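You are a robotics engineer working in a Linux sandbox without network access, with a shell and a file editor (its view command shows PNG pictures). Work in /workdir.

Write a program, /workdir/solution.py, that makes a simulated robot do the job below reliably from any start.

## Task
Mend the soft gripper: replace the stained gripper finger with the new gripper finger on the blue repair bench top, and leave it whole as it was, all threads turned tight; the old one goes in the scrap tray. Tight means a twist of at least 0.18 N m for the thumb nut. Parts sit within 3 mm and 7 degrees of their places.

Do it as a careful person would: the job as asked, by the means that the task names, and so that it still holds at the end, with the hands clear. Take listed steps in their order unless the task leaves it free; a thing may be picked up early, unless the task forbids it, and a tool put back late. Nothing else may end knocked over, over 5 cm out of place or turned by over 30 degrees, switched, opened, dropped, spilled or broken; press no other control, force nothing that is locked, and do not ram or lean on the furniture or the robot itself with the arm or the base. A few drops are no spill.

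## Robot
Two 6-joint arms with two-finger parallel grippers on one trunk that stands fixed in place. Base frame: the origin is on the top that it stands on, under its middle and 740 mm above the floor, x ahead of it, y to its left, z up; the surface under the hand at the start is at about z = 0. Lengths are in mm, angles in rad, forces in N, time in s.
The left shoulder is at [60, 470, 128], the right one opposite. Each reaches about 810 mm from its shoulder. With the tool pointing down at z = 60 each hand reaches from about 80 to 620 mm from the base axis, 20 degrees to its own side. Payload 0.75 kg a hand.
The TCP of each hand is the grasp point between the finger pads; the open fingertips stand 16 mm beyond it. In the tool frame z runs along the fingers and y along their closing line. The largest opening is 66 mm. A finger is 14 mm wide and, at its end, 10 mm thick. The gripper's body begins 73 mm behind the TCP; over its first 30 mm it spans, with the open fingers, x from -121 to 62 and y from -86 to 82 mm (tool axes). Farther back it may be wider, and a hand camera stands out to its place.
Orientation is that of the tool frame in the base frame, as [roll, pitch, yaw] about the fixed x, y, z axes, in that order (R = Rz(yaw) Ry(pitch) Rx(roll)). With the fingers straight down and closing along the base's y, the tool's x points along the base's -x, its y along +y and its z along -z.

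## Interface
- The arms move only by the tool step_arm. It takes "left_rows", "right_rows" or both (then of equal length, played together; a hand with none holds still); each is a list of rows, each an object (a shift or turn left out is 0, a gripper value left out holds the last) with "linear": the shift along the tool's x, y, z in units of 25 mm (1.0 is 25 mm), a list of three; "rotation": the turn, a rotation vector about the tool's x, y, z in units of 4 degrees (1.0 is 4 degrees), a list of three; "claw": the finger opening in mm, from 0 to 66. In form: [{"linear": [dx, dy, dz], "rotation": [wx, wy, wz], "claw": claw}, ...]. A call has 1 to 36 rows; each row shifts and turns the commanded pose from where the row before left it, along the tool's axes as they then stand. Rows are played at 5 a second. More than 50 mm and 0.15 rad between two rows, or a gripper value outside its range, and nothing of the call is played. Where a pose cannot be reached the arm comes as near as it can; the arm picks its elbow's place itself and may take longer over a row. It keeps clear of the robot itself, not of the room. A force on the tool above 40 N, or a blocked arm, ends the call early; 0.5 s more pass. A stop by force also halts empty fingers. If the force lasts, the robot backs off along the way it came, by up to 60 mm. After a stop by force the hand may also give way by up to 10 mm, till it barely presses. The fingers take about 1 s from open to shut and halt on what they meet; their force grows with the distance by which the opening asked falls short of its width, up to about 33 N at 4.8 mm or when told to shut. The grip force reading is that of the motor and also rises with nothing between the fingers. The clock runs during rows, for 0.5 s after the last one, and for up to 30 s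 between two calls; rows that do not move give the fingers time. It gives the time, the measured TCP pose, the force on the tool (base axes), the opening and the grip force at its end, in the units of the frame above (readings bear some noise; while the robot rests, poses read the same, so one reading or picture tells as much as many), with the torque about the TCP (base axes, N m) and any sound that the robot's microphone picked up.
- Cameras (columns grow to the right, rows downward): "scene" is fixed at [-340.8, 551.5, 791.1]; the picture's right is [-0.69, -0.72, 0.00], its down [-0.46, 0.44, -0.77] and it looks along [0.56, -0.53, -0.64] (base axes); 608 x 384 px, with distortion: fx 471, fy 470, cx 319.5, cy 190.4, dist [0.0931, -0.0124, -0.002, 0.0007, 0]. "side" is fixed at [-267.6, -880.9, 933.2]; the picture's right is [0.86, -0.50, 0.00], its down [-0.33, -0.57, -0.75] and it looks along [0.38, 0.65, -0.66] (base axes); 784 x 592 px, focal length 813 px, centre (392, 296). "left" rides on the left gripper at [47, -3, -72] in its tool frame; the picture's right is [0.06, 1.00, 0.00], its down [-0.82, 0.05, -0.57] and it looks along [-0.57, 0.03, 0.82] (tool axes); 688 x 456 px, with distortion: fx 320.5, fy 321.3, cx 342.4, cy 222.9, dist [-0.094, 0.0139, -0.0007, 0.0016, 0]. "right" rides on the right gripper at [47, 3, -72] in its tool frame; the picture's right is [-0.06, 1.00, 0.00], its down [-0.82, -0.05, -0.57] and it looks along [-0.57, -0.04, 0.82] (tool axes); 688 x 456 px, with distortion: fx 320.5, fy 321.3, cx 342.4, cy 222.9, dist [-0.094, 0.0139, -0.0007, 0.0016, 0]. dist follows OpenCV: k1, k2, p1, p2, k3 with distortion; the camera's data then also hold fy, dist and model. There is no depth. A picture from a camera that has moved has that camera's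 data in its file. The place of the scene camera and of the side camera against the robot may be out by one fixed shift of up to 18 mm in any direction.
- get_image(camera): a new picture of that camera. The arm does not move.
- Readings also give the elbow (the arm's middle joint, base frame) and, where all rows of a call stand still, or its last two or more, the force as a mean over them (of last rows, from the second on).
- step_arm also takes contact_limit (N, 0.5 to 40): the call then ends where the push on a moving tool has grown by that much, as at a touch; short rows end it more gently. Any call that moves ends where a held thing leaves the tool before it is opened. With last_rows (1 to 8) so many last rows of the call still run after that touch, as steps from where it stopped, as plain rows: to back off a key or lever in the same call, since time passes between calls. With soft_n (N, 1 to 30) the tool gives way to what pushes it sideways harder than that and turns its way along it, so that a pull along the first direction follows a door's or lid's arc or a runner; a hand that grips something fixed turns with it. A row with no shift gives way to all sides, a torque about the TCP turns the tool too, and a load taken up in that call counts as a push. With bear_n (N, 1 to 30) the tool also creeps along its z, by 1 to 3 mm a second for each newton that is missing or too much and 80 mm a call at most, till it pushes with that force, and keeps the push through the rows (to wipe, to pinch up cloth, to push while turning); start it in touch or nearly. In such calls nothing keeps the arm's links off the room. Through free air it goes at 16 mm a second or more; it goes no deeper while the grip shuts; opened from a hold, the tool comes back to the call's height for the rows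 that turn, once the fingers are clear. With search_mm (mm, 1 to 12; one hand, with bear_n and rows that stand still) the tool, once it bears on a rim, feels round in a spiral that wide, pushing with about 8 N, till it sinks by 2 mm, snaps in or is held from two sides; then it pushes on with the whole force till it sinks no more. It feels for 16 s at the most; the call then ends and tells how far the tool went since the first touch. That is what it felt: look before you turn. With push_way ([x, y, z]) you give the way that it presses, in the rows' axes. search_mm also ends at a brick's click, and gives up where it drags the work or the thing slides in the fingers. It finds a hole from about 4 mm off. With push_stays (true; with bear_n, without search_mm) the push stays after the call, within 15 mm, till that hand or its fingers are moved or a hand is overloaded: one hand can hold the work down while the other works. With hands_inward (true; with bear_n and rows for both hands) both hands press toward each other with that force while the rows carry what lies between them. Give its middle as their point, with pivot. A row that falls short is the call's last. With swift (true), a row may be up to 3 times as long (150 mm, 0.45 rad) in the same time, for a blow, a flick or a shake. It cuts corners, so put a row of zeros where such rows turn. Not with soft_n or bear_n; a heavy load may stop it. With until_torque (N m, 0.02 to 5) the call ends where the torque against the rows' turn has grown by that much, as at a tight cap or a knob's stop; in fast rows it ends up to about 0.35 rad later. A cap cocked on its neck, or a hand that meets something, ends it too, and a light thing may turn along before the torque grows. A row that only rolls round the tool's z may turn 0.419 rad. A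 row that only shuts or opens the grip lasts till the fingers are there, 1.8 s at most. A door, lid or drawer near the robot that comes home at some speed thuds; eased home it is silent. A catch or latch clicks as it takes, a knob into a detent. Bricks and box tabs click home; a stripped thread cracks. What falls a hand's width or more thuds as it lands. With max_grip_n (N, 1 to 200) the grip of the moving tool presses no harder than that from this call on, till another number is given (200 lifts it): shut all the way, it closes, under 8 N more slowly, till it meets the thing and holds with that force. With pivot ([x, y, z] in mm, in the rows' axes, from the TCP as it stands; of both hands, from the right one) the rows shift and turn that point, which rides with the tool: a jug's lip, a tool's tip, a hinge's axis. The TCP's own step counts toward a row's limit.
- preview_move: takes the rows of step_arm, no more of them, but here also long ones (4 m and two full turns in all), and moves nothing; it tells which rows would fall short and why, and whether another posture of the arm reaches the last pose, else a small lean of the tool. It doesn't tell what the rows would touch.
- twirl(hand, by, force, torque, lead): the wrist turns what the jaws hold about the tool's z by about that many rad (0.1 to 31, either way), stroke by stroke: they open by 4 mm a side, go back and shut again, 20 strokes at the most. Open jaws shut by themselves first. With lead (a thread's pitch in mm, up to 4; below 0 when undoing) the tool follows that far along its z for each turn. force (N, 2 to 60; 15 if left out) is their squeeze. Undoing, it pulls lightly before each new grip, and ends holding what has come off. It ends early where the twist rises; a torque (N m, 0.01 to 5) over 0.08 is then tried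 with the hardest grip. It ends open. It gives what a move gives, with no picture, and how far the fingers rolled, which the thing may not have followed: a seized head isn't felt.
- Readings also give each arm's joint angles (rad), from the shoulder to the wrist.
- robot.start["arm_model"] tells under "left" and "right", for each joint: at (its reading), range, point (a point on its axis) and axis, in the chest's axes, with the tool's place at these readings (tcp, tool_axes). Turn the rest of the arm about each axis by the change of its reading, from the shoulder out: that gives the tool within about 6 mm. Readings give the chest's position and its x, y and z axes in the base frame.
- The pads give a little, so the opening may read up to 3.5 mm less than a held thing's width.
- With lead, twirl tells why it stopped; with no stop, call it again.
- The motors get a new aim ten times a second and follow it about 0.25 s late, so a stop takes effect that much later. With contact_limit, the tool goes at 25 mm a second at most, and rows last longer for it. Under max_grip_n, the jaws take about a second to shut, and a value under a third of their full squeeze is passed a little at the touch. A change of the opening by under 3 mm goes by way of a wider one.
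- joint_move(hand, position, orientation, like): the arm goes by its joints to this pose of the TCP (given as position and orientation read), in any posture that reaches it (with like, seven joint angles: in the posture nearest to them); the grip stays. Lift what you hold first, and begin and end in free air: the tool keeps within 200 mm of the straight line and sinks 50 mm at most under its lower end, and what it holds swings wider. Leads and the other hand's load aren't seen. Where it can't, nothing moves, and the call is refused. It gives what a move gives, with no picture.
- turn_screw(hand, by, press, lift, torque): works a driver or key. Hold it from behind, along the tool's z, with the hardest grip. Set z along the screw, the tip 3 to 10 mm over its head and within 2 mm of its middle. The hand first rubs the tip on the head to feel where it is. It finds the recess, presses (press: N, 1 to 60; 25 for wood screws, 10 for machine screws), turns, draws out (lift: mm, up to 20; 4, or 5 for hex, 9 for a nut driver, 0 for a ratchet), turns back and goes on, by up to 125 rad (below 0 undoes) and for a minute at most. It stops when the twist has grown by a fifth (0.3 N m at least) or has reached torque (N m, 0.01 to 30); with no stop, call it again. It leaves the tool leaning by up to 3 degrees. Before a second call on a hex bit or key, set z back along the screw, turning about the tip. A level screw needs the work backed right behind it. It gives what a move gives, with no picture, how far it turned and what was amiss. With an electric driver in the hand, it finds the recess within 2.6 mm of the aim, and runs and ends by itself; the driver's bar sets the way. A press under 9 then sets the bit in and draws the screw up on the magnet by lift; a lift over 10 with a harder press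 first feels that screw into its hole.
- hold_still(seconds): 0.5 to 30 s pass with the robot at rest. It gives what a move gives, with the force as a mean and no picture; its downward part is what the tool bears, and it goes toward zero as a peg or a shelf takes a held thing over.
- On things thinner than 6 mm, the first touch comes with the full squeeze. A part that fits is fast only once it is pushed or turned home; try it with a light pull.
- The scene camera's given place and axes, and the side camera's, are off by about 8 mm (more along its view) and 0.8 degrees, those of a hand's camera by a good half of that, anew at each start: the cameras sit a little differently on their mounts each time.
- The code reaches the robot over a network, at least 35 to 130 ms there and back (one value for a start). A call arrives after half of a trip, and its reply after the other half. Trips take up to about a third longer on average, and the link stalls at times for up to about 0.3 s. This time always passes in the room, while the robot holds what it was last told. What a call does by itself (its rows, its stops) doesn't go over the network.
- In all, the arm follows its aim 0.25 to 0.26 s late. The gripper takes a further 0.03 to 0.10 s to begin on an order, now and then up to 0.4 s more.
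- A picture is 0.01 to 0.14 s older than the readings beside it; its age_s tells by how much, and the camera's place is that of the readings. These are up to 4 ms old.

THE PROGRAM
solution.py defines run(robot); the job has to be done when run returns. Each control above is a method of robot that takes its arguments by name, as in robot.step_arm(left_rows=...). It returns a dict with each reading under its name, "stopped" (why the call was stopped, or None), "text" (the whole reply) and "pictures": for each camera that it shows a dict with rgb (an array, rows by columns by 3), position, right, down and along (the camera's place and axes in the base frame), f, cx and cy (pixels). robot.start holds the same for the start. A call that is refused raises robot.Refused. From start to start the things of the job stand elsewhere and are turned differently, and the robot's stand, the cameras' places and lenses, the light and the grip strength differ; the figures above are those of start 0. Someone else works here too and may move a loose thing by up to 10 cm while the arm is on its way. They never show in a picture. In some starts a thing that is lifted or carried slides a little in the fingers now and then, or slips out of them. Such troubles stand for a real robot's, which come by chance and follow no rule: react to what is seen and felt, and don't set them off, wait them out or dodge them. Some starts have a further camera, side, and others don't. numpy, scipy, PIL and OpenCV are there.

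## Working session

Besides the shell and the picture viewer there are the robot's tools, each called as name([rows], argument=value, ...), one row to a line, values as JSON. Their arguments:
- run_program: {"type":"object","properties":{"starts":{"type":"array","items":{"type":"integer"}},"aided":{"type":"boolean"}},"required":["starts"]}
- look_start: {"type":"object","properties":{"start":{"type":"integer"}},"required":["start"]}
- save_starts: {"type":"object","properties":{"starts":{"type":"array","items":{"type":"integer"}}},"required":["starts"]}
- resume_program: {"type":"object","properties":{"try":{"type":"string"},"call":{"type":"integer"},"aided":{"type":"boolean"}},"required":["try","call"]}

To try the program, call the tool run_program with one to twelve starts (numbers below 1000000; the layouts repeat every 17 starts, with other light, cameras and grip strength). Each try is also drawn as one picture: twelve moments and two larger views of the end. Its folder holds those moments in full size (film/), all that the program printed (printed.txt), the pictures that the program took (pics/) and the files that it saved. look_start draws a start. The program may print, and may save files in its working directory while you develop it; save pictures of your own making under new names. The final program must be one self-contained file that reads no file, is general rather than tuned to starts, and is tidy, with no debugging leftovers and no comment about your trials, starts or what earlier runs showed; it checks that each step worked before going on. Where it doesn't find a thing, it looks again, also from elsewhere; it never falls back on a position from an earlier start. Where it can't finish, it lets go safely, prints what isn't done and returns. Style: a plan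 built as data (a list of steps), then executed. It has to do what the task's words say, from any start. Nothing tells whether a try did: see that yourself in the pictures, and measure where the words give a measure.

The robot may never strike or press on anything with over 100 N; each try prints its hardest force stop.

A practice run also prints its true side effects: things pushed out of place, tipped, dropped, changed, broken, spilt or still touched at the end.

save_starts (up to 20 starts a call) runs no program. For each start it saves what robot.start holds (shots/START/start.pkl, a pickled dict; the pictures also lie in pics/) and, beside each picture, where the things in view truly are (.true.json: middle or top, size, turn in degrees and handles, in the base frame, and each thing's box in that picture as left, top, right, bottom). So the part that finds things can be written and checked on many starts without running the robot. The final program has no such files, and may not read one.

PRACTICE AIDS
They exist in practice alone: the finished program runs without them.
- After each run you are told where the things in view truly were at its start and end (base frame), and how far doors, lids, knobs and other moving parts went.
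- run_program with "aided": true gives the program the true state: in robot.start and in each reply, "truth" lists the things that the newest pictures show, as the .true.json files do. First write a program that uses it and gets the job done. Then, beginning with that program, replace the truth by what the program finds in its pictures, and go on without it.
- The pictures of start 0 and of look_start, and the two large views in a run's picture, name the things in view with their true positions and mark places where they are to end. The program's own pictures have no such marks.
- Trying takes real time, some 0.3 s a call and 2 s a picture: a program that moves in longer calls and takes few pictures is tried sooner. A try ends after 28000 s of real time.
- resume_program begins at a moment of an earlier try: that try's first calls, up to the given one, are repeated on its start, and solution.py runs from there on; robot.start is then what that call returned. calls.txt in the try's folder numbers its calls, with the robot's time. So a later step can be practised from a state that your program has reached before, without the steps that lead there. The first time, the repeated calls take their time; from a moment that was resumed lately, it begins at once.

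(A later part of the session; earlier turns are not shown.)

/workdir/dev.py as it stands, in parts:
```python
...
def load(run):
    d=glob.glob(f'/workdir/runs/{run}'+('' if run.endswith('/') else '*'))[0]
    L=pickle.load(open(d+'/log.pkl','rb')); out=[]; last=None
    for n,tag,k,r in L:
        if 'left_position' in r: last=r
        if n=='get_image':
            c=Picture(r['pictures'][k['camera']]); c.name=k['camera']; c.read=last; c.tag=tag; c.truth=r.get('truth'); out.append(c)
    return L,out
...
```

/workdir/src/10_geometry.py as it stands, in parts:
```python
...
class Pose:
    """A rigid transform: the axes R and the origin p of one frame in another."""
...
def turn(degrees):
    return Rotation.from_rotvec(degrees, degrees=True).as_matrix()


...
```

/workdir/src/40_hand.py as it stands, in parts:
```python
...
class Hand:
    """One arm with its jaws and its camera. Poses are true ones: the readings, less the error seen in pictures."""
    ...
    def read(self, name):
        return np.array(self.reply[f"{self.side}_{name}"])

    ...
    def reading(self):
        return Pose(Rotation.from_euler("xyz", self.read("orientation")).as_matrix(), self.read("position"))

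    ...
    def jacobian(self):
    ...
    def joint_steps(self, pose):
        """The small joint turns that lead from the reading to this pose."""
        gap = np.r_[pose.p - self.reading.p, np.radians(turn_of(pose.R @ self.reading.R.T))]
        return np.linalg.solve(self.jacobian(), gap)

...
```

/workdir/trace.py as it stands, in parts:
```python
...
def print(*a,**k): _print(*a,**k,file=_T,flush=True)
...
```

```bash
cd /workdir; cat > st.sh <<'E'
#!/bin/bash
# st.sh RUN STEP [maxlines] [width]: trace of one step
awk -v k="$2" '/^== step/{on=($3==k)} on' /workdir/runs/$1/trace.txt | sed -E 's/ +/ /g; s/\[ /[/g; s/ \]/]/g; s/; the commanded pose is now the measured one//' | cut -c1-${4:-190} | head -${3:-60}
E
chmod +x st.sh; for s in 3 4 12; do ./st.sh 014_start$s 11 42 | tail -n +11; echo; done
```

```text
 119 228s lower l [15.6 269. 21.8] gap [0.3 0.2 -0.4] [0.3 0. -0.] F[0.6 0.3 2.2] Tz-0.01 w51.7/0
 120 230s jaws 0 [15.9 269.7 21.] F[-0.4 -0.4 3.3] Tz-0.06 w31.2/33
 121 233s shift l [15.9 269.7 115.] gap [0.4 -0.2 -0.3] [-0.2 -0.2 -0.1] F[0.1 -0.2 -1.3] Tz0.01 w31.2/33
 122 233s locate new finger 0.81/85 [55.6 292.5 106.5] -149.8 tilt [0.7 -1.5] hold [2.5 -0.1 18.9] [0. -0.2] true [([45.0, 310.0, 105.0], 211.0, 2)]
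 123 236s shift l [129.2 53. 130.] gap [2.7 1.3 -1.2] [-0.4 -0.3 0.5] F[-0.6 2.9 -1.3] Tz0.03 w31.2/33
 124 243s shift l [187.4 -53.1 130.9] gap [0.8 1.2 -0.8] [0.1 -0.1 -0.1] F[-0.7 6.2 -2.] Tz-0.02 w31.0/33 load@stud[-0.8 -1.2 112.8]
 125 243s sight 0.80/258 [-3.3 1.5 -0.6] [-5.4 -22.7 1.8]
 125 243s locate new finger 0.82/85 [140.5 -53.5 122.8] -0.2 tilt [0.5 -0.] hold [2.5 -0.1 18.9] [-0.1 -0.3] true [([137.0, -38.0, 123.0], 0.0, 1)]
 126 245s shift l [187.4 -53.1 116.9] gap [-0.5 0.8 -1.9] [0.1 -0.1 -0.3] F[0.6 -4.7 0.] Tz-0.03 w31.0/33 load@stud[0.5 -0.8 99.9]
 127 245s sight 0.80/267 [-3.3 1.5 -0.7] [-5.6 -23.2 1.8]
 127 245s locate new finger 0.81/85 [141.7 -53.3 110.] -0.3 tilt [0.1 -0.1] hold [2.5 -0. 18.9] [-0.1 -0.5] true [([138.0, -38.0, 110.0], 0.0, 1)]
 128 247s shift l [187.4 -53.1 104.9] gap [0.1 -0.6 3.4] [-0.2 -0.1 -0.] F[2.1 -7.4 0.] Tz0.00 w31.0/33 load@stud[-0.1 0.7 82.6]
 129 247s sight 0.77/255 [-3.3 1.6 -0.6] [-5.6 -23.1 1.8]
 129 247s locate new finger 0.82/85 [141.3 -51.2 92.6] -0.3 tilt [0.1 -0.3] hold [2.5 -0. 18.9] [-0. -0.6] true [([138.0, -36.0, 92.0], 0.0, 1)]
 130 250s shift l [187.4 -53.1 95.9] gap [0.2 -2.4 1.8] [-0.4 0. -0.] F[-0.2 2.7 -1.5] Tz-0.05 w31.0/33 load@stud[-0.2 2.6 75.2]
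 131 250s shift l [187.4 -53.1 95.9] gap [-0.4 1.2 -2.9] [0.4 0.1 -0.] F[-1.7 4.9 -1.3] Tz-0.01 w31.0/33 load@stud[0.5 -1.3 79.9]
 132 252s shift l [187.4 -53.1 95.9] gap [-0.4 1.3 -3.] [0.4 0. -0.] F[0. -0.8 1.3] Tz-0.02 w31.0/33 load@stud[0.4 -1.4 80.]
 133 253s shift l [187.4 -53.1 95.9] gap [0.1 0.1 2.2] [-0.3 -0.1 -0.] F[0.1 -0.7 2.] Tz-0.01 w31.0/33 load@stud[-0.1 0.1 74.8]
 TEXT ['the left tool went since the first touch: [0.1, 1.3, 0.1]']
 134 273s bear 6 3 {'search_mm': 3} [187.5 -52.5 48.9] F[4. -15.1 5.4] Tz-0.05 w30.8/33 load@stud[0.2 0.4 30.]
 135 274s lower l [187.4 -53.1 46.9] gap [0.3 -0.6 -2.] [0.2 0.1 0.1] F[2.1 -5.6 3.8] Tz-0.11 w30.8/34 load@stud[-0.2 0.6 30.]
 136 275s shift l [187.1 -52.5 48.9] gap [0. -0.1 0.1] [0. 0. 0.1] F[4.2 -13.8 3.5] Tz-0.12 w30.8/33 load@stud[-0.2 0.7 29.9]
 137 276s jaws 46 [185.6 -47.9 46.1] F[1.1 -2.2 2.4] Tz0.05 w45.8/0 load@stud[-1.9 5.5 27.2]
 138 278s shift l [185.6 -47.9 130.] gap [2.4 -4.2 10.9] [-2.3 -0.5 -0.4] F[0.5 -0.9 -2.6] Tz0.01 w45.8/0
 139 279s shift l [185.6 -47.9 130.] gap [1.4 0.8 0.7] [-0.3 -0.2 0.5] F[0.9 -0.6 -1.3] Tz0.02 w45.8/0
 140 279s sight 0.65/411 [-3.3 1.4 -0.7] [-5.7 -22.9 1.8]
 140 279s locate new finger 0.30/103 NONE [141.4 -51.9 42.] true [([141.0, -43.0, 52.0], -2.0, 43)]
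 the new finger does not sit in its place
 141 282s jaws 57.8 [184.4 -49.9 131.7] F[-0.4 -0.8 -1.1] Tz0.01 w57.7/0
 142 283s jaws 52 [184.8 -51.1 131.9] F[1.3 -7.1 0.6] Tz-0.03 w51.7/0
 143 285s shift l [188.9 -53.3 105.] gap [1.2 0.5 -8.] [1.1 0.4 0.1] F[0.1 -0.4 1.7] Tz0.00 w51.7/0
 the soft gripper is not seen

 115 225s jaws 0 [61.8 200.9 19.8] F[0.4 1.3 6.8] Tz0.01 w31.0/32
 116 228s shift l [61.8 200.9 115.] gap [0.6 -1. 2.3] [-0.2 0. -0.2] F[0.1 -0.2 -3.] Tz-0.03 w31.0/31
 117 228s locate new finger 0.82/82 [97.9 231.8 102.7] -139.7 tilt [-0.4 -0.1] hold [3.7 -0.1 20.3] [0.1 -0.] true [([102.0, 243.0, 104.0], 221.0, 0)]
 118 230s shift l [61.2 201.9 130.] gap [0.9 0.1 0.3] [0.4 -0. 0.1] F[0.2 -0.5 -2.6] Tz0.00 w31.0/32
 119 232s shift l [128.9 59. 130.] gap [2. 0.8 -1.1] [-0.3 -0.2 -0.] F[-0.7 3.9 -1.6] Tz0.03 w31.0/31
 120 238s shift l [184. -49.4 132.3] gap [0.6 1.5 -0.7] [-0. 0. 0.1] F[-1.9 6.2 -2.2] Tz0.03 w31.0/31 load@stud[-0.6 -1.5 112.7]
 121 238s sight 0.75/249 [1.8 -0.3 -0.4] [2.3 -6.6 -1.1]
 121 238s locate new finger 0.85/81 [135.6 -49.4 122.7] -0.9 tilt [0. -0.3] hold [3.9 -0. 20.3] [0.2 -0.1] true [([137.0, -39.0, 123.0], 0.0, 0)]
 122 240s shift l [184.2 -49.5 118.3] gap [-0.3 0.9 1.8] [-0.3 -0. -0.] F[2. -6.1 0.6] Tz0.03 w31.0/32 load@stud[0.3 -0.8 96.2]
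 123 240s sight 0.75/257 [1.8 -0.2 -0.5] [2.7 -6.7 -1.5]
 123 240s locate new finger 0.79/81 [137.5 -48.7 105.9] -0.9 tilt [0.1 -0.4] hold [3.9 0. 20.3] [0.2 -0.1] true [([138.0, -38.0, 106.0], 0.0, 0)]
 124 242s shift l [184.2 -49.5 106.3] gap [-0.3 -0.4 0.4] [0. -0. -0.] F[1.8 -7.8 0.4] Tz-0.01 w31.0/31 load@stud[0.3 0.4 85.6]
 125 242s sight 0.72/242 [1.8 -0.1 -0.5] [2.6 -6.8 -1.6]
 125 242s locate new finger 0.78/82 [137.5 -47.5 96.6] -1.0 tilt [1.6 0.1] hold [3.6 -0.1 20.4] [-1.2 -0.] true [([138.0, -37.0, 96.0], 0.0, 1)]
 126 244s shift l [183.4 -49.4 97.5] gap [-1.4 -0.6 -0.7] [0. -0. -0.] F[1.2 -5.5 0.4] Tz-0.02 w31.0/31 load@stud[1.4 0.6 77.7]
 127 246s shift l [183.4 -49.4 97.5] gap [0.4 0.7 -0.7] [0.3 -0.1 -0.] F[0.9 -0.9 0.2] Tz-0.02 w31.0/31 load@stud[-0.4 -0.8 77.7]
 128 247s shift l [183.4 -49.4 97.5] gap [0.6 0.2 -0.7] [0.1 -0.1 -0.] F[0.9 -2. -0.1] Tz-0.02 w31.0/31 load@stud[-0.6 -0.2 77.7]
 TEXT ['the left tool went since the first touch: [1.0, 0.9, -1.1]']
 129 267s bear 6 3 {'search_mm': 3} [185.1 -48.8 49.6] F[-1.7 -13.2 7.1] Tz0.08 w31.0/31 load@stud[1.2 0.4 29.2]
 130 268s lower l [183.4 -49.4 48.5] gap [-1.3 -0.6 -1.2] [0.4 0. 0.4] F[-2.4 -1.6 7.6] Tz-0.08 w31.0/31 load@stud[1.3 0.5 29.2]
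 131 269s shift l [184.7 -48.7 49.7] gap [0.1 -0.1 -0.1] [0.3 0.1 -0.2] F[-1.4 -11.3 7.9] Tz0.00 w31.0/31 load@stud[1.2 0.5 29.3]
 132 271s jaws 46 [184.5 -48.3 50.4] F[-1. 2.9 -0.5] Tz0.00 w46.0/0 load@stud[1.1 0.9 29.9]
 133 273s shift l [184.5 -48.3 130.] gap [-15.2 -6.5 15.9] [-2.8 -0.1 -1.3] F[0.1 -1.9 -0.9] Tz0.00 w46.0/0
 134 275s shift l [184.5 -48.3 130.] gap [2.6 1.9 -9.7] [1.2 0.2 0.2] F[1.2 -7.8 0.1] Tz0.00 w46.0/0
 135 275s sight 0.66/433 [1.8 -0.5 -0.4] [2.2 -7. -1.6]
 135 275s locate new finger 0.36/98 NONE [136.8 -47.7 42.] true [([146.0, -63.0, 47.0], 36.0, 6)]
 the new finger does not sit in its place
 136 277s jaws 58.0 [181.7 -50.3 140.] F[1.2 -7.7 1.3] Tz0.00 w57.9/0
 137 278s jaws 52 [181.1 -50.4 140.2] F[1.1 -4.6 0.1] Tz0.00 w52.0/0
 138 279s shift l [184.3 -49.5 130.] gap [1.2 -2.8 -1.2] [-0.1 0.1 -0.2] F[-1.4 6.7 -0.7] Tz0.03 w52.0/0
 139 281s shift l [184.3 -49.5 105.] gap [-0.3 0.4 -1.1] [0.4 0.2 0.4] F[0.2 0.3 2.2] Tz-0.01 w52.0/0
 the soft gripper is not seen

 118 221s shift l [5.4 295.6 220.] gap [-0.5 -0.5 -1.] [0.3 0.5 -0.6] F[-0.1 1.7 -1.6] Tz0.03 w63.9/0
 119 221s locate new finger 0.54/166 [58.6 256. 15.] 63.4 tilt [-0.8 1.] true [([76.0, 230.0, 10.0], 64.0, 0)]
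 120 223s jaws 52 [5.8 296. 221.2] F[0.4 0.9 -1.7] Tz0.03 w52.1/0
 121 226s shift l [80.6 298.2 130.] gap [-0.3 1.4 -5.7] [1.2 -0.1 0.6] F[0. -0.2 0.] Tz-0.04 w52.1/0
 122 228s shift l [80.6 298.2 79.6] gap [-0.3 -0.4 0.7] [-0.1 -0.1 0.2] F[0.4 -0.6 1.3] Tz-0.02 w52.1/0
 123 228s locate new finger 0.83/84 [60.4 231.5 10.] 65.2 tilt [-0.5 0.9] true [([76.0, 230.0, 10.0], 64.0, 0)]
 124 230s shift l [81.2 274.3 51.5] gap [-0.9 -2.3 0.7] [-0.4 0.2 0.] F[-0.2 2.1 0.2] Tz-0.06 w52.1/0
 125 232s shift l [81.2 274.3 36.5] gap [-0.3 1.2 -0.3] [0.1 0.2 -0.3] F[0.8 -0.4 1.3] Tz-0.03 w52.1/0
 126 234s lower l [81.2 274.3 19.5] gap [0.3 1.1 0.4] [-0. -0.2 0.3] F[-0.7 0.1 2.1] Tz-0.02 w52.1/0
 127 235s jaws 0 [81.1 273.4 19.1] F[0.1 -0.6 5.6] Tz-0.04 w31.3/33
 128 238s shift l [81.1 273.4 115.] gap [0.3 -1.1 0.9] [-0.1 -0.3 -0.1] F[-0.1 -1.4 -2.9] Tz0.01 w31.3/32
 129 238s locate new finger 0.80/84 [62.5 233. 105.6] 67.3 tilt [0.3 0.4] hold [1.6 -0.1 18.9] [0.2 -0.4] true [([78.0, 231.0, 105.0], 66.0, 1)]
 130 240s shift l [80.8 274.5 130.] gap [0.4 -0.7 -0.2] [0. 0. -0.1] F[0.4 -0.8 -2.3] Tz0.03 w31.3/33
 131 242s shift l [134.2 81. 130.] gap [1.2 2.9 -1.8] [-0.2 0.1 0.6] F[-1.1 3.7 -1.7] Tz0.00 w31.2/33
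 132 246s shift l [167.8 -34.5 130.9] gap [0.7 -0.2 0.4] [-0.1 -0.2 -0.3] F[-1.3 5.5 -1.5] Tz0.03 w31.2/33 load@stud[-0.8 0.2 111.6]
 133 246s sight 0.76/218 [0.7 -2.8 -1.1] [-13.4 1.5 -2.1]
 133 246s locate new finger 0.82/84 [117.6 -32.1 119.7] -1.1 tilt [-0.8 -0.2] hold [1.7 0.1 18.8] [0.2 -0.6] true [([132.0, -36.0, 119.0], 0.0, 2)]
 134 249s shift l [167.8 -34.6 116.8] gap [-0.6 1.3 -1.] [0.2 0.2 0.3] F[-0.3 -0.3 1.] Tz0.04 w31.2/33 load@stud[0.7 -1.3 99.]
 135 249s sight 0.77/235 [0.8 -2.9 -1.2] [-13.9 1.3 -2.1]
 135 249s locate new finger 0.83/84 [122.8 -34.1 108.6] -1.2 tilt [-0.3 -0.] hold [1.6 0.1 18.9] [0.2 -0.7] true [([138.0, -38.0, 108.0], -1.0, 1)]
 136 251s shift l [167.8 -34.6 104.9] gap [0. -0.7 2.4] [-0.1 -0.1 -0.] F[0.5 -4.9 0.7] Tz-0.01 w31.2/33 load@stud[-0.1 0.7 83.6]
 137 251s sight 0.74/230 [0.9 -2.9 -1.4] [-14.1 1.4 -2.4]
 137 251s locate new finger 0.77/84 [122.4 -32.1 93.5] -1.1 tilt [0.1 -0.2] hold [1.6 0.1 19.] [0.2 -0.6] true [([138.0, -36.0, 93.0], 0.0, 1)]
 138 253s shift l [167.8 -34.6 96.] gap [-0.7 -0.1 -3.2] [0. 0. -0.1] F[-0.5 -0.4 0.9] Tz0.01 w31.2/33 load@stud[0.7 0.1 80.2]
 TEXT ['the left tool went since the first touch: [0.5, 1.1, 0.1]']
 139 273s bear 6 3 {'search_mm': 3} [169.6 -33.9 48.7] F[1.2 -15.3 4.1] Tz-0.21 w30.8/33 load@stud[1.9 0.2 29.8]
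 140 274s lower l [167.8 -34.6 47.] gap [-1.8 -0.8 -1.8] [0. 0.1 -0.4] F[-1.2 -5.8 1.] Tz0.07 w30.8/33 load@stud[1.8 0.8 29.8]
 141 275s shift l [169.6 -33.8 48.7] gap [0. 0. 0.4] [0. 0.1 -0.3] F[-0.2 -15.7 5.3] Tz-0.01 w30.8/33 load@stud[1.8 0.8 29.4]
 142 276s jaws 46 [176.2 -27.2 46.4] F[-1.7 -1.8 0.9] Tz0.02 w46.1/1 load@stud[8.2 7.8 27.5]
 143 279s shift l [176.2 -27.2 130.] gap [-11.5 -8.2 10.6] [-2.4 -0.2 -1.1] F[0.5 -0.8 -2.4] Tz0.00 w46.0/0
 144 280s shift l [176.2 -27.2 130.] gap [0.5 1.2 0.3] [-0.3 0.2 0.1] F[-0.3 -1.5 -1.3] Tz-0.03 w46.0/0
 145 280s sight 0.68/401 [0.9 -3.2 -1.2] [-14.1 1. -2.4]
```

```bash
cd /workdir && ./st.sh 014_start15 11 22 260
```

```text
== step 11 call 113 t=214 fit the new finger
 114 218s shift l [50. 230. 220.] gap [1.8 3.3 -2.5] [0.8 0.3 0.3] F[0.6 -3.3 1.8] Tz-0.02 w66.1/0
 115 218s locate new finger 0.62/200 [293.8 147.7 7.5] -176.8 tilt [0.6 0.2] true [([309.0, 183.0, 10.0], 187.0, 0)]
 116 220s jaws 52 [48. 228. 222.5] F[0. -1.7 1.8] Tz0.00 w52.1/0
 118 228s shift l [246.4 146.1 130.] gap [3.3 -2.8 2.2] [-1.3 -0.6 -0.3] F[-1.7 2.4 0.2] Tz0.00 w52.1/0
 119 230s shift l [246.4 146.1 73.] gap [-1.9 2.7 -2.6] [0.4 0.3 0.1] F[-1. -1.5 1.3] Tz0.03 w52.1/0
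 120 230s locate new finger 0.82/115 [298.7 161.3 10.3] -175.8 tilt [0.6 1.6] true [([309.0, 183.0, 10.0], 187.0, 0)]
 121 232s shift l [251.4 159. 52.9] gap [0.4 1.4 -2.2] [0.2 0.1 0.5] F[1.2 -2.6 4.8] Tz-0.02 w52.0/0
 STOP 122 stopped in row 5 (left hand): the force on the tool passed its limit at 49 N (the readings are from after the stop)
 TEXT ['stops so far: 1, the hardest at 49 N']
 122 234s shift l [251.4 159. 37.9] gap [0.3 0.5 -16.7] [1.1 0.7 1.2] F[-1.6 4.3 5.8] Tz-0.09 w53.3/0
 the left arm was stopped: stopped in row 5 (left hand): the force on the tool passed its limit at 49 N (the readings are from after the stop)
 TEXT ['stops so far: 1, the hardest at 49 N']
 123 235s jaws 65.3 [250. 158.5 55.1] F[0.1 -0.6 -1.5] Tz-0.04 w65.2/0
 TEXT ['stops so far: 1, the hardest at 49 N']
 124 238s shift l [250. 158.5 130.] gap [0.9 -1.2 0.9] [-0.3 -0.3 -0.2] F[0. -0.1 -3.1] Tz-0.01 w65.2/0
 TEXT ['stops so far: 1, the hardest at 49 N']
 TEXT ['stops so far: 1, the hardest at 49 N']
 126 247s shift l [238.7 161.3 220.] gap [-1.3 2. -0.5] [0. 0. -0.2] F[-0.3 0.2 -2.3] Tz-0.01 w65.2/0
 127 247s locate new finger 0.67/178 [299.4 162.5 7.1] -176.3 tilt [0.3 1.7] true [([309.0, 183.0, 10.0], 187.0, 0)]
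 TEXT ['stops so far: 1, the hardest at 49 N']
 128 248s jaws 52 [240.1 159. 221.2] F[0.4 -1.7 -2.] Tz-0.01 w52.2/0
```

```bash
cd /workdir && cat > kp.py <<'E'
import sys
exec(open('dev.py').read())
class Rb: pass
def series(run,side):
    L=pickle.load(open(f'runs/{run}/log.pkl','rb')); rb=Rb(); rb.start=L[0][3]; h=Hand(rb,side); cmd=h.reading; out=[]; known=True
    for n,tag,k,r in L[1:]:
        if n!='step_arm' or side+'_rows' not in k: continue
        for row in k[side+'_rows']:
            cmd=cmd@Pose(turn(np.array(row.get('rotation',[0,0,0]))*4.),np.array(row.get('linear',[0,0,0]))*25.)
        h.reply=r
        if 'bear_n' in k: known=False
        if r['stopped']: cmd=h.reading; known=True
        J=h.jacobian(); J[:3]/=1000
        tau=-J.T@np.r_[h.read('force'),h.read('torque')]
        out.append((tag,known,h.joint_steps(cmd),tau,h.reading.p,k,np.delete(h.read('joint angles'),2) ,h.jacobian()))
    return out
if __name__=='__main__':
  for run in sys.argv[1:]:
    for side in('left','right'):
        S=[s for s in series(run,side) if s[1]]
        lag=np.array([s[2] for s in S]); tau=np.array([s[3] for s in S])
        res=[]
        for j in range(6):
            A=np.c_[lag[:,j],np.ones(len(S))]; c=np.linalg.lstsq(A,tau[:,j],rcond=None)[0]
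            res.append(f'K{c[0]:.1f} b{-c[1]/c[0]*1e3:.1f} sd{np.std(A@c-tau[:,j]):.2f}/{np.std(tau[:,j]):.2f}')
        print(run,side,len(S),' | '.join(res))
E
python3 kp.py 014_start4 014_start12 014_start0 014_start10
```

```text
014_start4 left 19 K2.5 b-7.7 sd0.16/0.16 | K-0.5 b110.1 sd0.57/0.57 | K107.3 b-4.0 sd0.66/1.04 | K-5.5 b12.3 sd0.08/0.09 | K-35.3 b6.5 sd0.66/0.69 | K0.8 b-9.3 sd0.02/0.02
014_start4 right 24 K4.9 b8.9 sd0.15/0.15 | K90.8 b-8.7 sd0.99/1.25 | K143.6 b0.9 sd0.66/0.86 | K25.2 b12.1 sd0.11/0.11 | K13.8 b-7.7 sd0.42/0.42 | K2.2 b-2.3 sd0.02/0.03
014_start12 left 23 K-3.0 b-14.4 sd0.14/0.14 | K-2.0 b22.2 sd0.39/0.39 | K77.7 b-8.2 sd0.57/0.83 | K7.2 b7.1 sd0.08/0.09 | K32.0 b6.7 sd0.46/0.47 | K0.1 b-43.3 sd0.02/0.02
014_start12 right 27 K20.9 b-2.1 sd0.18/0.20 | K14.6 b-7.7 sd0.62/0.62 | K111.0 b2.1 sd0.64/0.81 | K3.5 b-1.8 sd0.09/0.09 | K28.1 b-2.1 sd0.44/0.46 | K1.4 b-6.6 sd0.03/0.03
014_start0 left 18 K-7.9 b4.1 sd0.14/0.14 | K18.8 b1.8 sd0.54/0.56 | K74.0 b-5.3 sd0.73/0.95 | K6.7 b-0.8 sd0.07/0.08 | K8.5 b-4.3 sd0.55/0.55 | K-0.9 b9.1 sd0.02/0.02
014_start0 right 90 K-3.7 b-11.4 sd0.24/0.24 | K69.8 b-7.7 sd0.73/1.06 | K30.2 b-11.1 sd0.84/0.86 | K-0.1 b132.2 sd0.12/0.12 | K12.1 b1.9 sd0.35/0.35 | K3.9 b-1.3 sd0.06/0.11
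014_start10 left 62 K-5.7 b13.4 sd0.27/0.27 | K60.7 b-3.2 sd0.85/0.96 | K74.6 b-9.3 sd0.63/0.81 | K0.3 b70.1 sd0.14/0.14 | K14.2 b8.3 sd0.38/0.39 | K6.7 b-0.5 sd0.04/0.12
014_start10 right 68 K21.7 b-1.9 sd0.23/0.24 | K71.9 b-6.9 sd0.78/1.02 | K90.1 b-2.8 sd0.85/0.94 | K-0.8 b64.9 sd0.12/0.12 | K10.3 b-11.1 sd0.31/0.31 | K4.6 b-0.9 sd0.05/0.11
```

```bash
cd /workdir && cat > raw.py <<'E'
import sys
exec(open('dev.py').read())
run,a,b=sys.argv[1],int(sys.argv[2]),int(sys.argv[3])
L=pickle.load(open(f'runs/{run}/log.pkl','rb'))
for n,tag,k,r in L[1:]:
    if a<=tag<=b and n=='step_arm':
        s='left' if 'left_rows' in k else 'right'
        lin=sum(np.array(x.get('linear',[0,0,0]))*25. for x in k[s+'_rows']); rot=sum(np.array(x.get('rotation',[0,0,0]))*4. for x in k[s+'_rows'])
        T=[(t['name'][:6],t['centre'],t['yaw'],t['tilt']) for t in r.get('truth',[]) if len(sys.argv)>4 and t['name']==sys.argv[4] and abs(t['centre'][1]-(38 if len(sys.argv)<6 else 88))>3]
        print(tag,len(k[s+'_rows']),'cmd',lin.round(1),rot.round(1),'p',r[s+'_position'],'o',np.degrees(r[s+'_orientation']).round(1),'j',r[s+'_joint angles'],'F',r[s+'_force'],T)
E
python3 raw.py 014_start4 126 134 "gripper finger"; python3 raw.py 014_start12 138 144 "gripper finger"; python3 raw.py 014_start3 133 139 "gripper finger"; grep -n "" runs/014_start4/calls.txt | sed -n 128,134p
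```

```text
126 4 cmd [ 1.   0.6 11.4] [-0.5 -1.5 -0.1] p [182.2, -41.9, 99.8] o [-178.1    1.1  178.6] j [1.34, 0.614, 0.0, 1.087, -0.009, 1.401, 1.316] F [1.2, -5.5, 0.4] [('grippe', [139.0, -36.0, 87.0], -90.0, 2)]
127 2 cmd [ 1.4 -1.7  3.9] [-0.3  0.1  0. ] p [180.4, -43.2, 99.8] o [-177.9    1.1  178.6] j [1.344, 0.614, 0.0, 1.089, -0.009, 1.398, 1.319] F [0.9, -0.9, 0.2] [('grippe', [137.0, -38.0, 87.0], -90.0, 2)]
128 2 cmd [-0.9  2.4  0. ] [-0.5 -0.   0. ] p [180.2, -42.7, 99.8] o [-178.     1.1  178.6] j [1.344, 0.614, 0.0, 1.089, -0.009, 1.4, 1.319] F [0.9, -2.0, -0.1] [('grippe', [137.0, -37.0, 87.0], -90.0, 2)]
129 3 cmd [0. 0. 0.] [0. 0. 0.] p [182.5, -42.0, 51.2] o [-177.5    0.   176.9] j [1.332, 0.649, 0.0, 1.19, 0.014, 1.258, 1.272] F [-1.7, -13.2, 7.1] [('grippe', [139.0, -35.0, 40.0], -92.0, 0)]
130 2 cmd [ 2.1 -0.8  4.4] [-1.1 -1.2 -1.6] p [182.1, -41.9, 51.3] o [-177.7    1.2  178.1] j [1.34, 0.648, 0.0, 1.194, -0.009, 1.257, 1.307] F [-2.4, -1.6, 7.6] [('grippe', [139.0, -35.0, 40.0], -91.0, 1)]
131 2 cmd [-1.8  0.9 -4.4] [ 0.8 -0.1  0.4] p [182.0, -41.8, 51.4] o [-177.4    1.3  178.3] j [1.34, 0.642, 0.0, 1.203, -0.009, 1.248, 1.312] F [-1.4, -11.3, 7.9] [('grippe', [139.0, -35.0, 40.0], -91.0, 1)]
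132 2 cmd [0. 0. 0.] [0. 0. 0.] p [181.9, -41.5, 52.0] o [-177.6    1.2  178.3] j [1.34, 0.644, 0.0, 1.201, -0.01, 1.251, 1.312] F [-1.0, 2.9, -0.5] [('grippe', [139.0, -36.0, 39.0], -91.0, 4)]
133 10 cmd [ -1.9  -4.9 -83. ] [ 0.1  0.  -0. ] p [197.1, -35.0, 115.7] o [179.6   1.  179.5] j [1.312, 0.627, 0.0, 1.012, -0.017, 1.504, 1.306] F [0.1, -1.9, -0.9] [('grippe', [146.0, -63.0, 47.0], -54.0, 6)]
134 4 cmd [ 16.8  -8.2 -22.2] [ 3.5 -0.2  1.2] p [179.3, -43.4, 141.3] o [-176.5    1.5  178.2] j [1.347, 0.579, 0.0, 1.011, -0.01, 1.485, 1.314] F [1.2, -7.8, 0.1] [('grippe', [146.0, -63.0, 47.0], -54.0, 6)]
138 4 cmd [-0.6  0.1 15.7] [-0.9  0.  -0.2] p [182.6, -35.9, 101.5] o [-178.3   -3.   178.5] j [1.311, 0.607, 0.0, 1.094, 0.059, 1.424, 1.276] F [-0.5, -0.4, 0.9] [('grippe', [139.0, -37.0, 90.0], -90.0, 1)]
139 3 cmd [0. 0. 0.] [0. 0. 0.] p [183.7, -35.3, 51.1] o [-177.1   -2.7 -179.2] j [1.309, 0.63, 0.0, 1.227, 0.063, 1.248, 1.304] F [1.2, -15.3, 4.1] [('grippe', [139.0, -37.0, 40.0], -89.0, 2)]
140 2 cmd [ 2.5 -0.9  5.1] [-1.7  0.6  2.5] p [183.7, -35.2, 51.1] o [-178.3   -3.   178.7] j [1.309, 0.648, 0.0, 1.194, 0.063, 1.286, 1.269] F [-1.2, -5.8, 1.0] [('grippe', [139.0, -35.0, 41.0], -91.0, 0)]
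141 2 cmd [-2.4  1.2 -5.1] [ 0.4 -0.3 -0.5] p [183.7, -35.2, 50.7] o [-178.3   -2.9  179. ] j [1.309, 0.648, 0.0, 1.199, 0.059, 1.281, 1.274] F [-0.2, -15.7, 5.3] [('grippe', [139.0, -35.0, 40.0], -91.0, 0)]
142 2 cmd [0. 0. 0.] [0. 0. 0.] p [190.3, -28.6, 48.8] o [-179.5   -3.2  179.5] j [1.293, 0.646, 0.0, 1.206, 0.059, 1.297, 1.269] F [-1.7, -1.8, 0.9] [('grippe', [139.0, -36.0, 40.0], -91.0, 0)]
143 10 cmd [ -2.6   3.  -87.7] [-0.5 -0.  -0.4] p [201.8, -20.4, 121.8] o [ 178.1   -3.5 -179.4] j [1.271, 0.613, 0.0, 1.019, 0.051, 1.56, 1.276] F [0.5, -0.8, -2.4] [('grippe', [184.0, -81.0, 38.0], 4.0, 4)]
144 3 cmd [ 13.6 -10.3  -9.6] [ 2.7 -0.2  1.3] p [189.8, -29.8, 132.1] o [-179.8   -3.   179.4] j [1.297, 0.6, 0.0, 1.005, 0.052, 1.546, 1.283] F [-0.3, -1.5, -1.3] [('grippe', [184.0, -81.0, 38.0], 4.0, 4)]
133 2 cmd [0.4 1.1 5.2] [-0.6  0.1  0. ] p [192.9, -30.1, 91.9] o [177.    1.5 179.5] j [1.325, 0.649, 0.0, 1.054, -0.038, 1.482, 1.321] F [0.1, -0.7, 2.0] [('grippe', [138.0, -37.0, 84.0], -90.0, 1)]
134 3 cmd [0. 0. 0.] [0. 0. 0.] p [193.1, -29.4, 47.1] o [ 178.1    1.9 -179.9] j [1.325, 0.667, 0.0, 1.175, -0.04, 1.325, 1.337] F [4.0, -15.1, 5.4] [('grippe', [138.0, -37.0, 40.0], -89.0, 1)]
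135 2 cmd [ 0.5 -1.   5.2] [-1.1  0.4  0.7] p [192.7, -29.4, 47.1] o [177.6   1.7 179.4] j [1.326, 0.674, 0.0, 1.162, -0.038, 1.339, 1.325] F [2.1, -5.6, 3.8] [('grippe', [138.0, -36.0, 40.0], -90.0, 1)]
136 2 cmd [-0.   1.1 -5.2] [ 0.6 -0.3  0. ] p [192.7, -29.3, 47.0] o [177.6   1.7 179.3] j [1.326, 0.674, 0.0, 1.162, -0.038, 1.339, 1.323] F [4.2, -13.8, 3.5] [('grippe', [138.0, -36.0, 40.0], -90.0, 1)]
137 2 cmd [0. 0. 0.] [0. 0. 0.] p [191.2, -24.8, 44.3] o [176.6   1.3 179.7] j [1.326, 0.674, 0.0, 1.173, -0.037, 1.347, 1.328] F [1.1, -2.2, 2.4] [('grippe', [138.0, -36.0, 40.0], -91.0, 0)]
138 10 cmd [ -1.    6.8 -86.9] [-0.3  0.3 -0.3] p [188.8, -20.6, 117.3] o [ 174.3    0.8 -179.9] j [1.328, 0.637, 0.0, 0.993, -0.037, 1.604, 1.33] F [0.5, -0.9, -2.6] [('grippe', [141.0, -43.0, 52.0], -92.0, 43)]
139 2 cmd [ -3.2  -4.6 -11. ] [ 2.6 -0.7  0.5] p [189.8, -25.6, 127.5] o [176.3   1.1 179.2] j [1.328, 0.627, 0.0, 0.976, -0.035, 1.597, 1.316] F [0.9, -0.6, -1.3] [('grippe', [141.0, -43.0, 52.0], -92.0, 43)]
128:128 246.6 s step_arm
129:129 267.2 s step_arm
130:130 268.2 s step_arm
131:131 269.2 s step_arm
132:132 270.8 s step_arm
133:133 273.4 s step_arm
134:134 274.9 s step_arm
```

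```bash
cd /workdir && for s in 1 9; do ./st.sh 014_start$s 11 100 170| grep -A16 -m1 -B2 TEXT | grep -v sight; echo; done; ./st.sh 014_start2 13 100 170 | grep -A6 -m1 -B4 -E "TEXT|STOP";echo; ./st.sh 014_start1 13 100 170 | grep -A22 -m1 -B2 -E "TEXT|STOP"
```

```text
 136 265s shift l [199.7 -42.6 95.9] gap [-0. 0.1 -0.9] [0.2 0. 0.] F[0.3 1. -0.4] Tz0.01 w30.7/32 load@stud[0. -0.2 77.9]
 STOP 137 stopped in row 3 (left hand): it sank and bears again, or is held from two sides
 TEXT ['the left tool went since the first touch: [0.5, 2.0, -12.1]']
 137 270s bear 6 3 {'search_mm': 3} [200.9 -43.9 78.7] F[0.6 1.3 3.8] Tz0.01 w30.7/32 load@stud[1.2 -1.5 59.8]
 STOP 138 stopped in row 6 (left hand): the force on the tool changed by as much as was asked; the commanded pose now lies on the row's line, as far along as the tool got
 138 272s lower l [199.7 -42.6 46.9] gap [-1.1 0.4 -33.1] [0.9 0.1 0.6] F[-2.5 5.8 -0.9] Tz0.00 w30.7/32 load@stud[1.1 -0.7 61.1]
 139 275s bear 10 10 {} [201. -43.8 78.4] F[-0.8 3.3 9.9] Tz0.01 w30.7/32 load@stud[1.3 -1.4 59.5]
 the new finger does not go home
 140 277s shift l [201. -43.8 130.] gap [0.2 -0.5 16.2] [-1.4 -0.3 0.1] F[-0.5 0.7 -2.8] Tz-0.03 w30.7/32 load@stud[1. -0.5 95.]
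 141 279s shift l [201. -43.8 130.] gap [-0.4 2.2 -8.2] [0.8 0.1 0.2] F[0.3 -0.9 -3.4] Tz0.01 w30.7/32 load@stud[1.7 -3.9 119.3]
 142 279s locate new finger 0.84/81 [153.4 -45.4 129.3] 0.2 tilt [-0.4 1.5] hold [4.3 0.1 18.8] [0.1 -0.5] true [([139.0, -40.0, 129.0], 0.0, 1)]
 143 282s shift l [199.7 -42.6 116.8] gap [-0.4 -0.7 -3.5] [0.7 0.2 -0.2] F[0.3 -0.5 -0.3] Tz0.00 w30.7/32 load@stud[0.5 0.4 101.5]
 144 282s locate new finger 0.82/81 [152.3 -41.9 111.] 0.6 tilt [-0.4 0.5] hold [4.3 0.1 18.9] [0.1 -0.5] true [([139.0, -37.0, 111.0], 0.0, 1)]
 145 284s shift l [199.7 -42.6 104.9] gap [-0.2 1.1 -1.3] [-0.1 0.1 -0.] F[-0.2 1.3 0.5] Tz0.03 w30.7/32 load@stud[0.2 -1.1 87.3]
 146 284s locate new finger 0.86/81 [152.3 -42.6 97.4] 0.4 tilt [0.2 -0.1] hold [4.4 0.1 18.9] [0. -0.5] true [([138.0, -37.0, 97.0], 0.0, 0)]
 147 286s shift l [199.7 -42.6 95.9] gap [-0.2 -1.2 3.9] [-0.1 -0.2 0.] F[0.6 -6.7 -0.7] Tz0.00 w30.7/32 load@stud[0.1 1.2 73.1]

 124 234s shift l [194.2 21. 97.] gap [-0. -0.2 1.4] [-0. -0.1 0.] F[-0.5 -2.4 -1.5] Tz-0.04 w30.9/33 load@stud[0. 0.2 75.6]
 STOP 125 stopped in row 3 (left hand): it sank and bears again, or is held from two sides
 TEXT ['the left tool went since the first touch: [0.0, 3.2, -12.1]']
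 125 242s bear 6 3 {'search_mm': 3} [196.3 20.3 80.2] F[-0.9 1.8 -0.4] Tz0.02 w30.9/33 load@stud[2. -1. 60.1]
 STOP 126 stopped in row 5 (left hand): the force on the tool changed by as much as was asked; the commanded pose now lies on the row's line, as far along as the tool got
 126 244s lower l [194.2 21. 48.] gap [-2. 0.4 -32.1] [0.9 -0. 0.3] F[-1. 3.4 -1.8] Tz0.00 w30.9/33 load@stud[2. -0.8 60.1]
 127 246s bear 10 10 {} [196.3 20.3 80.1] F[-0.8 4.4 9.2] Tz-0.01 w30.9/33 load@stud[2.1 -1. 60.]
 the new finger does not go home
 128 248s shift l [196.3 20.3 130.] gap [-0.1 1.2 13.8] [-1.5 -0.5 0.3] F[0.3 -1.1 -2.1] Tz0.02 w30.9/33 load@stud[2. -1.7 96.2]
 129 250s shift l [194.2 21. 132.] gap [-0.5 0.4 -1.5] [0.4 0.1 -0.] F[0.2 -0.6 -2.4] Tz0.01 w30.9/33 load@stud[0.6 -0.6 113.5]
 130 250s locate new finger 0.81/81 [147.1 21.1 123.3] 0.8 tilt [-0.2 0.4] hold [4. 0. 20.] [0.6 -0.1] true [([138.0, 12.0, 123.0], 0.0, 1)]
 131 253s shift l [194.3 20.9 118.] gap [0.2 -0.1 -6.6] [0.8 0.3 -0.] F[-0.1 -1.4 1.4] Tz-0.05 w30.9/34 load@stud[-0.1 -0.1 104.5]
 132 254s shift l [194.3 20.9 118.] gap [0.2 -0.3 2.8] [-0.4 0. -0.] F[-2. 4. -1.2] Tz0.00 w30.9/33 load@stud[-0.2 0.5 95.2]
 133 254s locate new finger 0.76/81 [146.4 22. 105.3] 0.3 tilt [0.1 -0.3] hold [3.9 -0.1 20.1] [0.5 -0.1] true [([138.0, 13.0, 105.0], 0.0, 1)]
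 134 256s shift l [194.2 21. 106.1] gap [-0. 0.3 -1.] [-0. -0.1 0.1] F[1.3 0. 1.3] Tz0.02 w30.9/33 load@stud[-0. -0.2 87.]
 135 256s locate new finger 0.77/81 [146.4 21.5 97.] 0.2 tilt [-0.1 0.1] hold [4. -0.1 20.1] [0.7 -0.] true [([138.0, 13.0, 97.0], 0.0, 1)]

 162 307s shift r [159.1 -38.4 95.2] gap [-0.1 -0.7 0.1] [-0.3 -0.2 0.] F[-0.2 -0.8 1.4] Tz0.01 w26.7/34 load@stud[0. 0.8 76.9]
 163 308s shift r [159.1 -38.4 95.2] gap [-0.9 0.8 0.5] [0.3 0.2 0.1] F[-0.8 -1.9 -1.1] Tz-0.02 w26.7/33 load@stud[1. -0.8 76.5]
 164 309s shift r [159.1 -38.4 95.2] gap [-0.6 -0.5 0.7] [-0.1 0.2 -0.3] F[1.6 2.8 -0.8] Tz0.01 w26.7/33 load@stud[0.7 0.6 76.3]
 165 310s shift r [159.1 -38.4 95.2] gap [-0.3 -0.3 0.7] [-0.1 0.1 0.3] F[1.1 2.4 -1.5] Tz0.02 w26.7/33 load@stud[0.3 0.3 76.3]
 TEXT ['the right tool went since the first touch: [1.0, 0.4, -0.4]']
 166 330s bear 6 3 {'search_mm': 3} [161.9 -37.1 67.] F[-4.4 -5.9 8.7] Tz-0.02 w26.7/33 load@stud[2.6 1.4 48.8]
 the collar did not go onto the stud
 167 332s shift r [161.9 -37.1 130.] gap [-6.6 0.3 10.2] [0.8 -0.4 1.] F[0.3 0.2 -2.8] Tz-0.02 w26.7/32 load@stud[9.1 1.1 101.6]
 168 332s sight 0.72/361 [-1.2 -4.6 5.7] [-18.1 2.2 -0.9]
 168 332s locate collar 0.71/53 [168.8 -38.7 108.3] -3.0 tilt [0.9 0.7] hold [-0.7 -0.1 18.2] [-0. 0.] true [([191.0, -38.0, 110.0], -1.0, 1)]
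 169 334s shift r [158.9 -38.4 116.2] gap [-2.3 0.5 -0.7] [-0.3 0.3 0.4] F[1.7 4.7 0.2] Tz0.02 w26.7/33 load@stud[2.4 -0.3 98.7]

 182 347s shift r [195.6 -42.8 98.3] gap [-1.1 -0.1 1.4] [0.1 0.2 0.1] F[1.9 5.8 -0.2] Tz0.03 w26.9/32 load@stud[1.2 0.1 75.6]
 183 348s shift r [195.6 -42.8 98.3] gap [-0.5 -0.3 -0.7] [-0.2 0.1 0.2] F[1.6 3.4 -1.4] Tz0.00 w26.9/32 load@stud[0.6 0.4 77.7]
 STOP 184 stopped in row 3 (right hand): it sank and bears again, or is held from two sides
 TEXT ['the right tool went since the first touch: [-0.3, -0.6, -9.8]']
 184 358s bear 6 3 {'search_mm': 3} [195.5 -43.2 70.9] F[1.7 2.3 3.4] Tz0.02 w27.0/32 load@stud[-0.1 0.3 49.6]
 185 360s lower r [195.6 -42.8 69.3] gap [-0.3 0.8 -1.6] [-0.3 0.3 0.1] F[-1.1 -3. 1.9] Tz0.00 w27.0/32 load@stud[0.4 -0.7 49.6]
 186 360s shift r [195.9 -43.7 70.9] gap [0.1 -0.1 0.1] [-0. 0.1 0.] F[1.1 3.7 3.2] Tz-0.03 w27.0/32 load@stud[0.4 -0.6 49.5]
 187 362s jaws 42 [195.9 -43.3 70.7] F[0.7 2.9 0.3] Tz0.04 w42.0/0 load@stud[0.5 -0.2 49.4]
 188 365s shift r [195.9 -43.3 130.] gap [0. -0.7 4.7] [0.4 -0.2 0.1] F[0.3 -0.1 -2.9] Tz0.01 w42.0/0
 189 365s sight 0.70/446 [1.2 2.2 0.5] [9.5 -4.5 0.3]
 189 365s locate collar 0.68/65 [195.2 -43.4 59.5] 0.4 tilt [-0.2 -0.] true [([182.0, -39.0, 57.0], -1.0, 0)]
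 the collar does not sit in its place
 190 367s jaws 54.0 [195.6 -42. 127.2] F[0.3 2.7 -1.4] Tz-0.01 w54.2/0
 191 368s jaws 48 [195.5 -42. 127.7] F[0.4 1.1 -2.1] Tz0.01 w48.0/0
 192 368s sight 0.70/458 [1.2 2.2 0.5] [9.7 -4.7 0.1]
 192 368s locate collar 0.67/65 [195.3 -43.3 59.2] 0.4 tilt [0. 0.1] true [([182.0, -39.0, 57.0], -1.0, 0)]
 193 371s shift r [195.3 -42.7 101.] gap [-0.8 -1.4 -3.8] [-0.6 0.2 0.1] F[0. -0.7 1.9] Tz-0.03 w48.0/0
 194 373s shift r [195.3 -42.7 86.] gap [-0.3 0.3 -1.] [-0. -0. 0.] F[0.6 1.2 1.7] Tz-0.02 w48.0/0
 195 375s lower r [195.3 -42.7 69.] gap [0.3 0. -0.1] [-0.1 -0. 0.1] F[0.3 0.9 1.5] Tz-0.01 w48.0/0
 196 376s jaws 0 [194.7 -43. 67.7] F[1.7 0.7 7.6] Tz-0.01 w26.7/32
 197 378s shift r [194.7 -43. 115.] gap [0.6 1.4 6.2] [0.9 -0.2 -0.1] F[0.9 -0.5 -2.8] Tz-0.03 w26.7/32 load@stud[-1.3 -2. 89.8]
 198 378s locate collar 0.82/53 [194.5 -44.6 97.9] 0.4 tilt [-1.8 1.1] hold [-0.6 -0. 17.8] [1.8 0.1] true [([181.0, -40.0, 98.0], 0.0, 1)]
 199 380s shift r [194.1 -44.4 130.] gap [-0.3 -0.4 0.8] [0.1 0. -0.] F[0.6 -0.2 -3.1] Tz0.00 w26.7/32 load@stud[-0.4 -1.7 111.4]
 200 381s shift r [195.3 -42.8 130.] gap [-0.3 -0.6 -1.1] [-0.1 0.3 0.1] F[0.4 4.7 0.5] Tz0.01 w26.7/32 load@stud[0.4 0.6 113.2]
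 201 381s sight 0.78/355 [1.2 2.3 0.5] [9.6 -4.5 0.2]
```

```bash
cd /workdir && for s in 0 1 2 5 9 10 13 16; do echo S$s; ./st.sh 014_start$s 14 200 170| grep -B2 -A4 -E "TEXT" | grep -vE "STOP|jaws 40" | cut -c1-150 | sed -E 's/shift r \[[^]]*\] gap/sh/; s/the right tool went since the first touch//'; done
```

```text
S0
 190 397s sh [0.2 -0.4 0.3] [0. -0.2 0.4] F[0.5 2.3 -2.2] Tz-0.01 w24.2/33 load@stud[-0.2 0.4 76.7]
 TEXT [': [-1.0, -4.8, -2.5]']
 191 410s bear 6 3 {'search_mm': 3} [193.4 -48.1 85.1] F[0.2 1.2 0.2] Tz0.01 w24.2/33 load@stud[-0.5 -0.6 67.]
 192 414s bear 4 16 {'until_torque': 0.15} [193.7 -48. 84.1] F[-0.9 -4.6 11.3] Tz0.03 w24.3/33 load@stud[-0.1 -0.6 66.]
 193 416s bear -4 7 {} [193.7 -48. 84.2] F[0.7 1.3 0.] Tz0.03 w24.2/33 load@stud[-0.2 -0.6 66.1]
S1
 249 475s sh [-0.4 0.3 0.3] [0.1 -0.1 0.] F[-0.1 0.6 2.] Tz0.00 w24.5/32 load@stud[0.4 -0.4 76.7]
 TEXT [': [-1.3, -0.1, -2.0]']
 250 485s bear 6 3 {'search_mm': 3} [195.3 -42.4 85.4] F[-0.3 0.9 3.6] Tz0.01 w24.3/32 load@stud[-0.4 0. 67.3]
 251 489s bear 4 16 {'until_torque': 0.15} [195.1 -42.5 84.9] F[-0.7 -2.7 10.] Tz0.01 w24.3/32 load@stud[-0.3 -0.3 66.8]
 252 491s bear -4 7 {} [195.1 -42.5 85.] F[0.5 1. -0.3] Tz0.06 w24.3/32 load@stud[-0.3 -0.3 66.9]
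S2
 208 400s sh [-0.5 -0.1 0.2] [-0.2 0. 0.2] F[-0.2 0.5 1.5] Tz0.00 w24.4/33 load@stud[0.5 0.2 76.8]
 TEXT [': [-1.4, -0.9, -2.2]']
 209 410s bear 6 3 {'search_mm': 3} [159.9 -37.9 86.2] F[0.3 -0.6 -1.2] Tz0.00 w24.4/33 load@stud[-0.4 -0.1 66.3]
 210 414s bear 4 16 {'until_torque': 0.15} [159.3 -38.1 84.5] F[-2.1 -5.1 6.6] Tz0.03 w24.4/33 load@stud[0.1 -0.6 64.6]
 211 416s bear -4 7 {} [159.2 -38.1 84.7] F[-0.3 0.3 -0.8] Tz0.02 w24.4/33 load@stud[0. -0.7 64.8]
S5
 179 346s sh [-1.9 0.1 1.8] [-0.2 -0.3 0.4] F[0.5 0.1 0.4] Tz-0.04 w24.5/34 load@stud[1.8 0.1 75.2]
 180 347s sh [0.2 0.5 0.9] [0.3 0.2 -0.] F[0.1 2.6 -1.8] Tz-0.01 w24.5/33 load@stud[-0.1 -0.6 76.1]
 TEXT [': [-1.0, -3.1, -2.0]']
 181 366s bear 6 3 {'search_mm': 3} [155.2 -30.7 87.1] F[-1. -1.3 7.9] Tz0.06 w24.4/33 load@stud[0.1 -0.2 67.4]
 182 369s bear 4 16 {'until_torque': 0.15} [153.4 -30.5 85.9] F[-1.9 -2.2 8.9] Tz0.07 w24.5/33 load@stud[-0.4 -0.4 66.2]
 183 371s bear -4 7 {} [153.3 -30.5 86.] F[0.1 1.1 -0.8] Tz0.02 w24.4/33 load@stud[-0.6 -0.5 66.3]
S9
 195 373s sh [0.6 -0.2 0.5] [-0.1 -0.2 0.2] F[0.5 -1.4 -1.2] Tz-0.02 w24.5/33 load@stud[-0.7 0.2 76.5]
 TEXT [': [0.5, -2.9, -2.4]']
 196 385s bear 6 3 {'search_mm': 3} [190. 19.6 87.1] F[1. 2.1 -1.] Tz0.01 w24.5/33 load@stud[0.4 -0.6 69.6]
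 197 389s bear 4 16 {'until_torque': 0.15} [190.2 19.9 85.3] F[-1.1 -5.8 1.5] Tz0.05 w24.4/33 load@stud[0.5 -0. 67.8]
 198 391s bear -4 7 {} [190.3 19.9 85.3] F[-1. -1.7 -5.2] Tz0.02 w24.5/33 load@stud[0.5 -0.2 67.8]
S10
 186 351s sh [-0.3 -0.1 -0.8] [0. -0.1 -0.1] F[0.4 0.9 1.1] Tz0.02 w24.1/32 load@stud[0.2 0.1 77.8]
 TEXT [': [-0.6, -1.4, -2.3]']
 187 361s bear 6 3 {'search_mm': 3} [169.7 -57.3 86.5] F[-0.6 -0.8 -3.1] Tz-0.07 w24.1/33 load@stud[-0.1 -1.2 67.1]
 188 364s bear 4 16 {'until_torque': 0.15} [168.9 -57.2 85.3] F[-0.8 -2.3 5.4] Tz0.02 w24.1/33 load@stud[0.7 -1.5 65.9]
 189 366s bear -4 7 {} [168.9 -57.2 85.4] F[-0.9 -1.1 -2.4] Tz0.03 w24.1/33 load@stud[0.7 -1.7 66.]
S13
 187 347s locate thumb nut 0.62/55 [172.9 -24.9 93.8] -124.1 tilt [0.3 0.1] hold [-1.9 -0.2 20.7] [0.6 0.1] true [([182.0, -37.0, 95.0], 71.0, 1)]
 188 349s sh [-0.3 0.1 -0.] [0.3 -0. 0.3] F[1. 1. 0.6] Tz0.01 w24.5/34 load@stud[0.3 -0.2 77.]
 TEXT [': [0.0, -0.7, -0.4]']
 189 366s bear 6 3 {'search_mm': 3} [174.5 -24.8 89.4] F[-3. 1.3 10.] Tz0.02 w24.5/33 load@stud[0.3 -0.7 68.7]
 190 370s bear 4 16 {'until_torque': 0.15} [173.3 -24.1 87.8] F[-1.7 3.7 6.5] Tz-0.01 w24.6/33 load@stud[0.4 -0.5 67.1]
 191 372s bear -4 7 {} [173.3 -24.1 87.9] F[-0.7 7.2 -0.9] Tz0.07 w24.6/33 load@stud[0.3 -0.6 67.2]
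S16
 183 371s sh [-0.8 0.4 0.6] [-0.3 0.2 0.2] F[1. 0.4 1.3] Tz-0.02 w24.5/33 load@stud[0.8 -0.3 76.4]
 184 372s sh [-0.1 0.6 0.7] [0. 0. 0.3] F[-0.2 -3.6 -2.4] Tz0.01 w24.5/33 load@stud[0.1 -0.6 76.3]
 TEXT [': [-1.3, -2.5, -2.2]']
 185 390s bear 6 3 {'search_mm': 3} [168.6 -21.8 87.9] F[-1.3 1.1 0.1] Tz-0.03 w24.5/33 load@stud[-0.6 -0.4 66.9]
 186 394s bear 4 16 {'until_torque': 0.15} [168.1 -21.8 86.4] F[-0.2 3.4 6.4] Tz0.06 w24.5/33 load@stud[-0.2 -0.8 65.4]
 187 396s bear -4 7 {} [168.1 -21.9 86.5] F[-0.4 6.6 -1.5] Tz0.05 w24.5/33 load@stud[-0.2 -1. 65.6]
```

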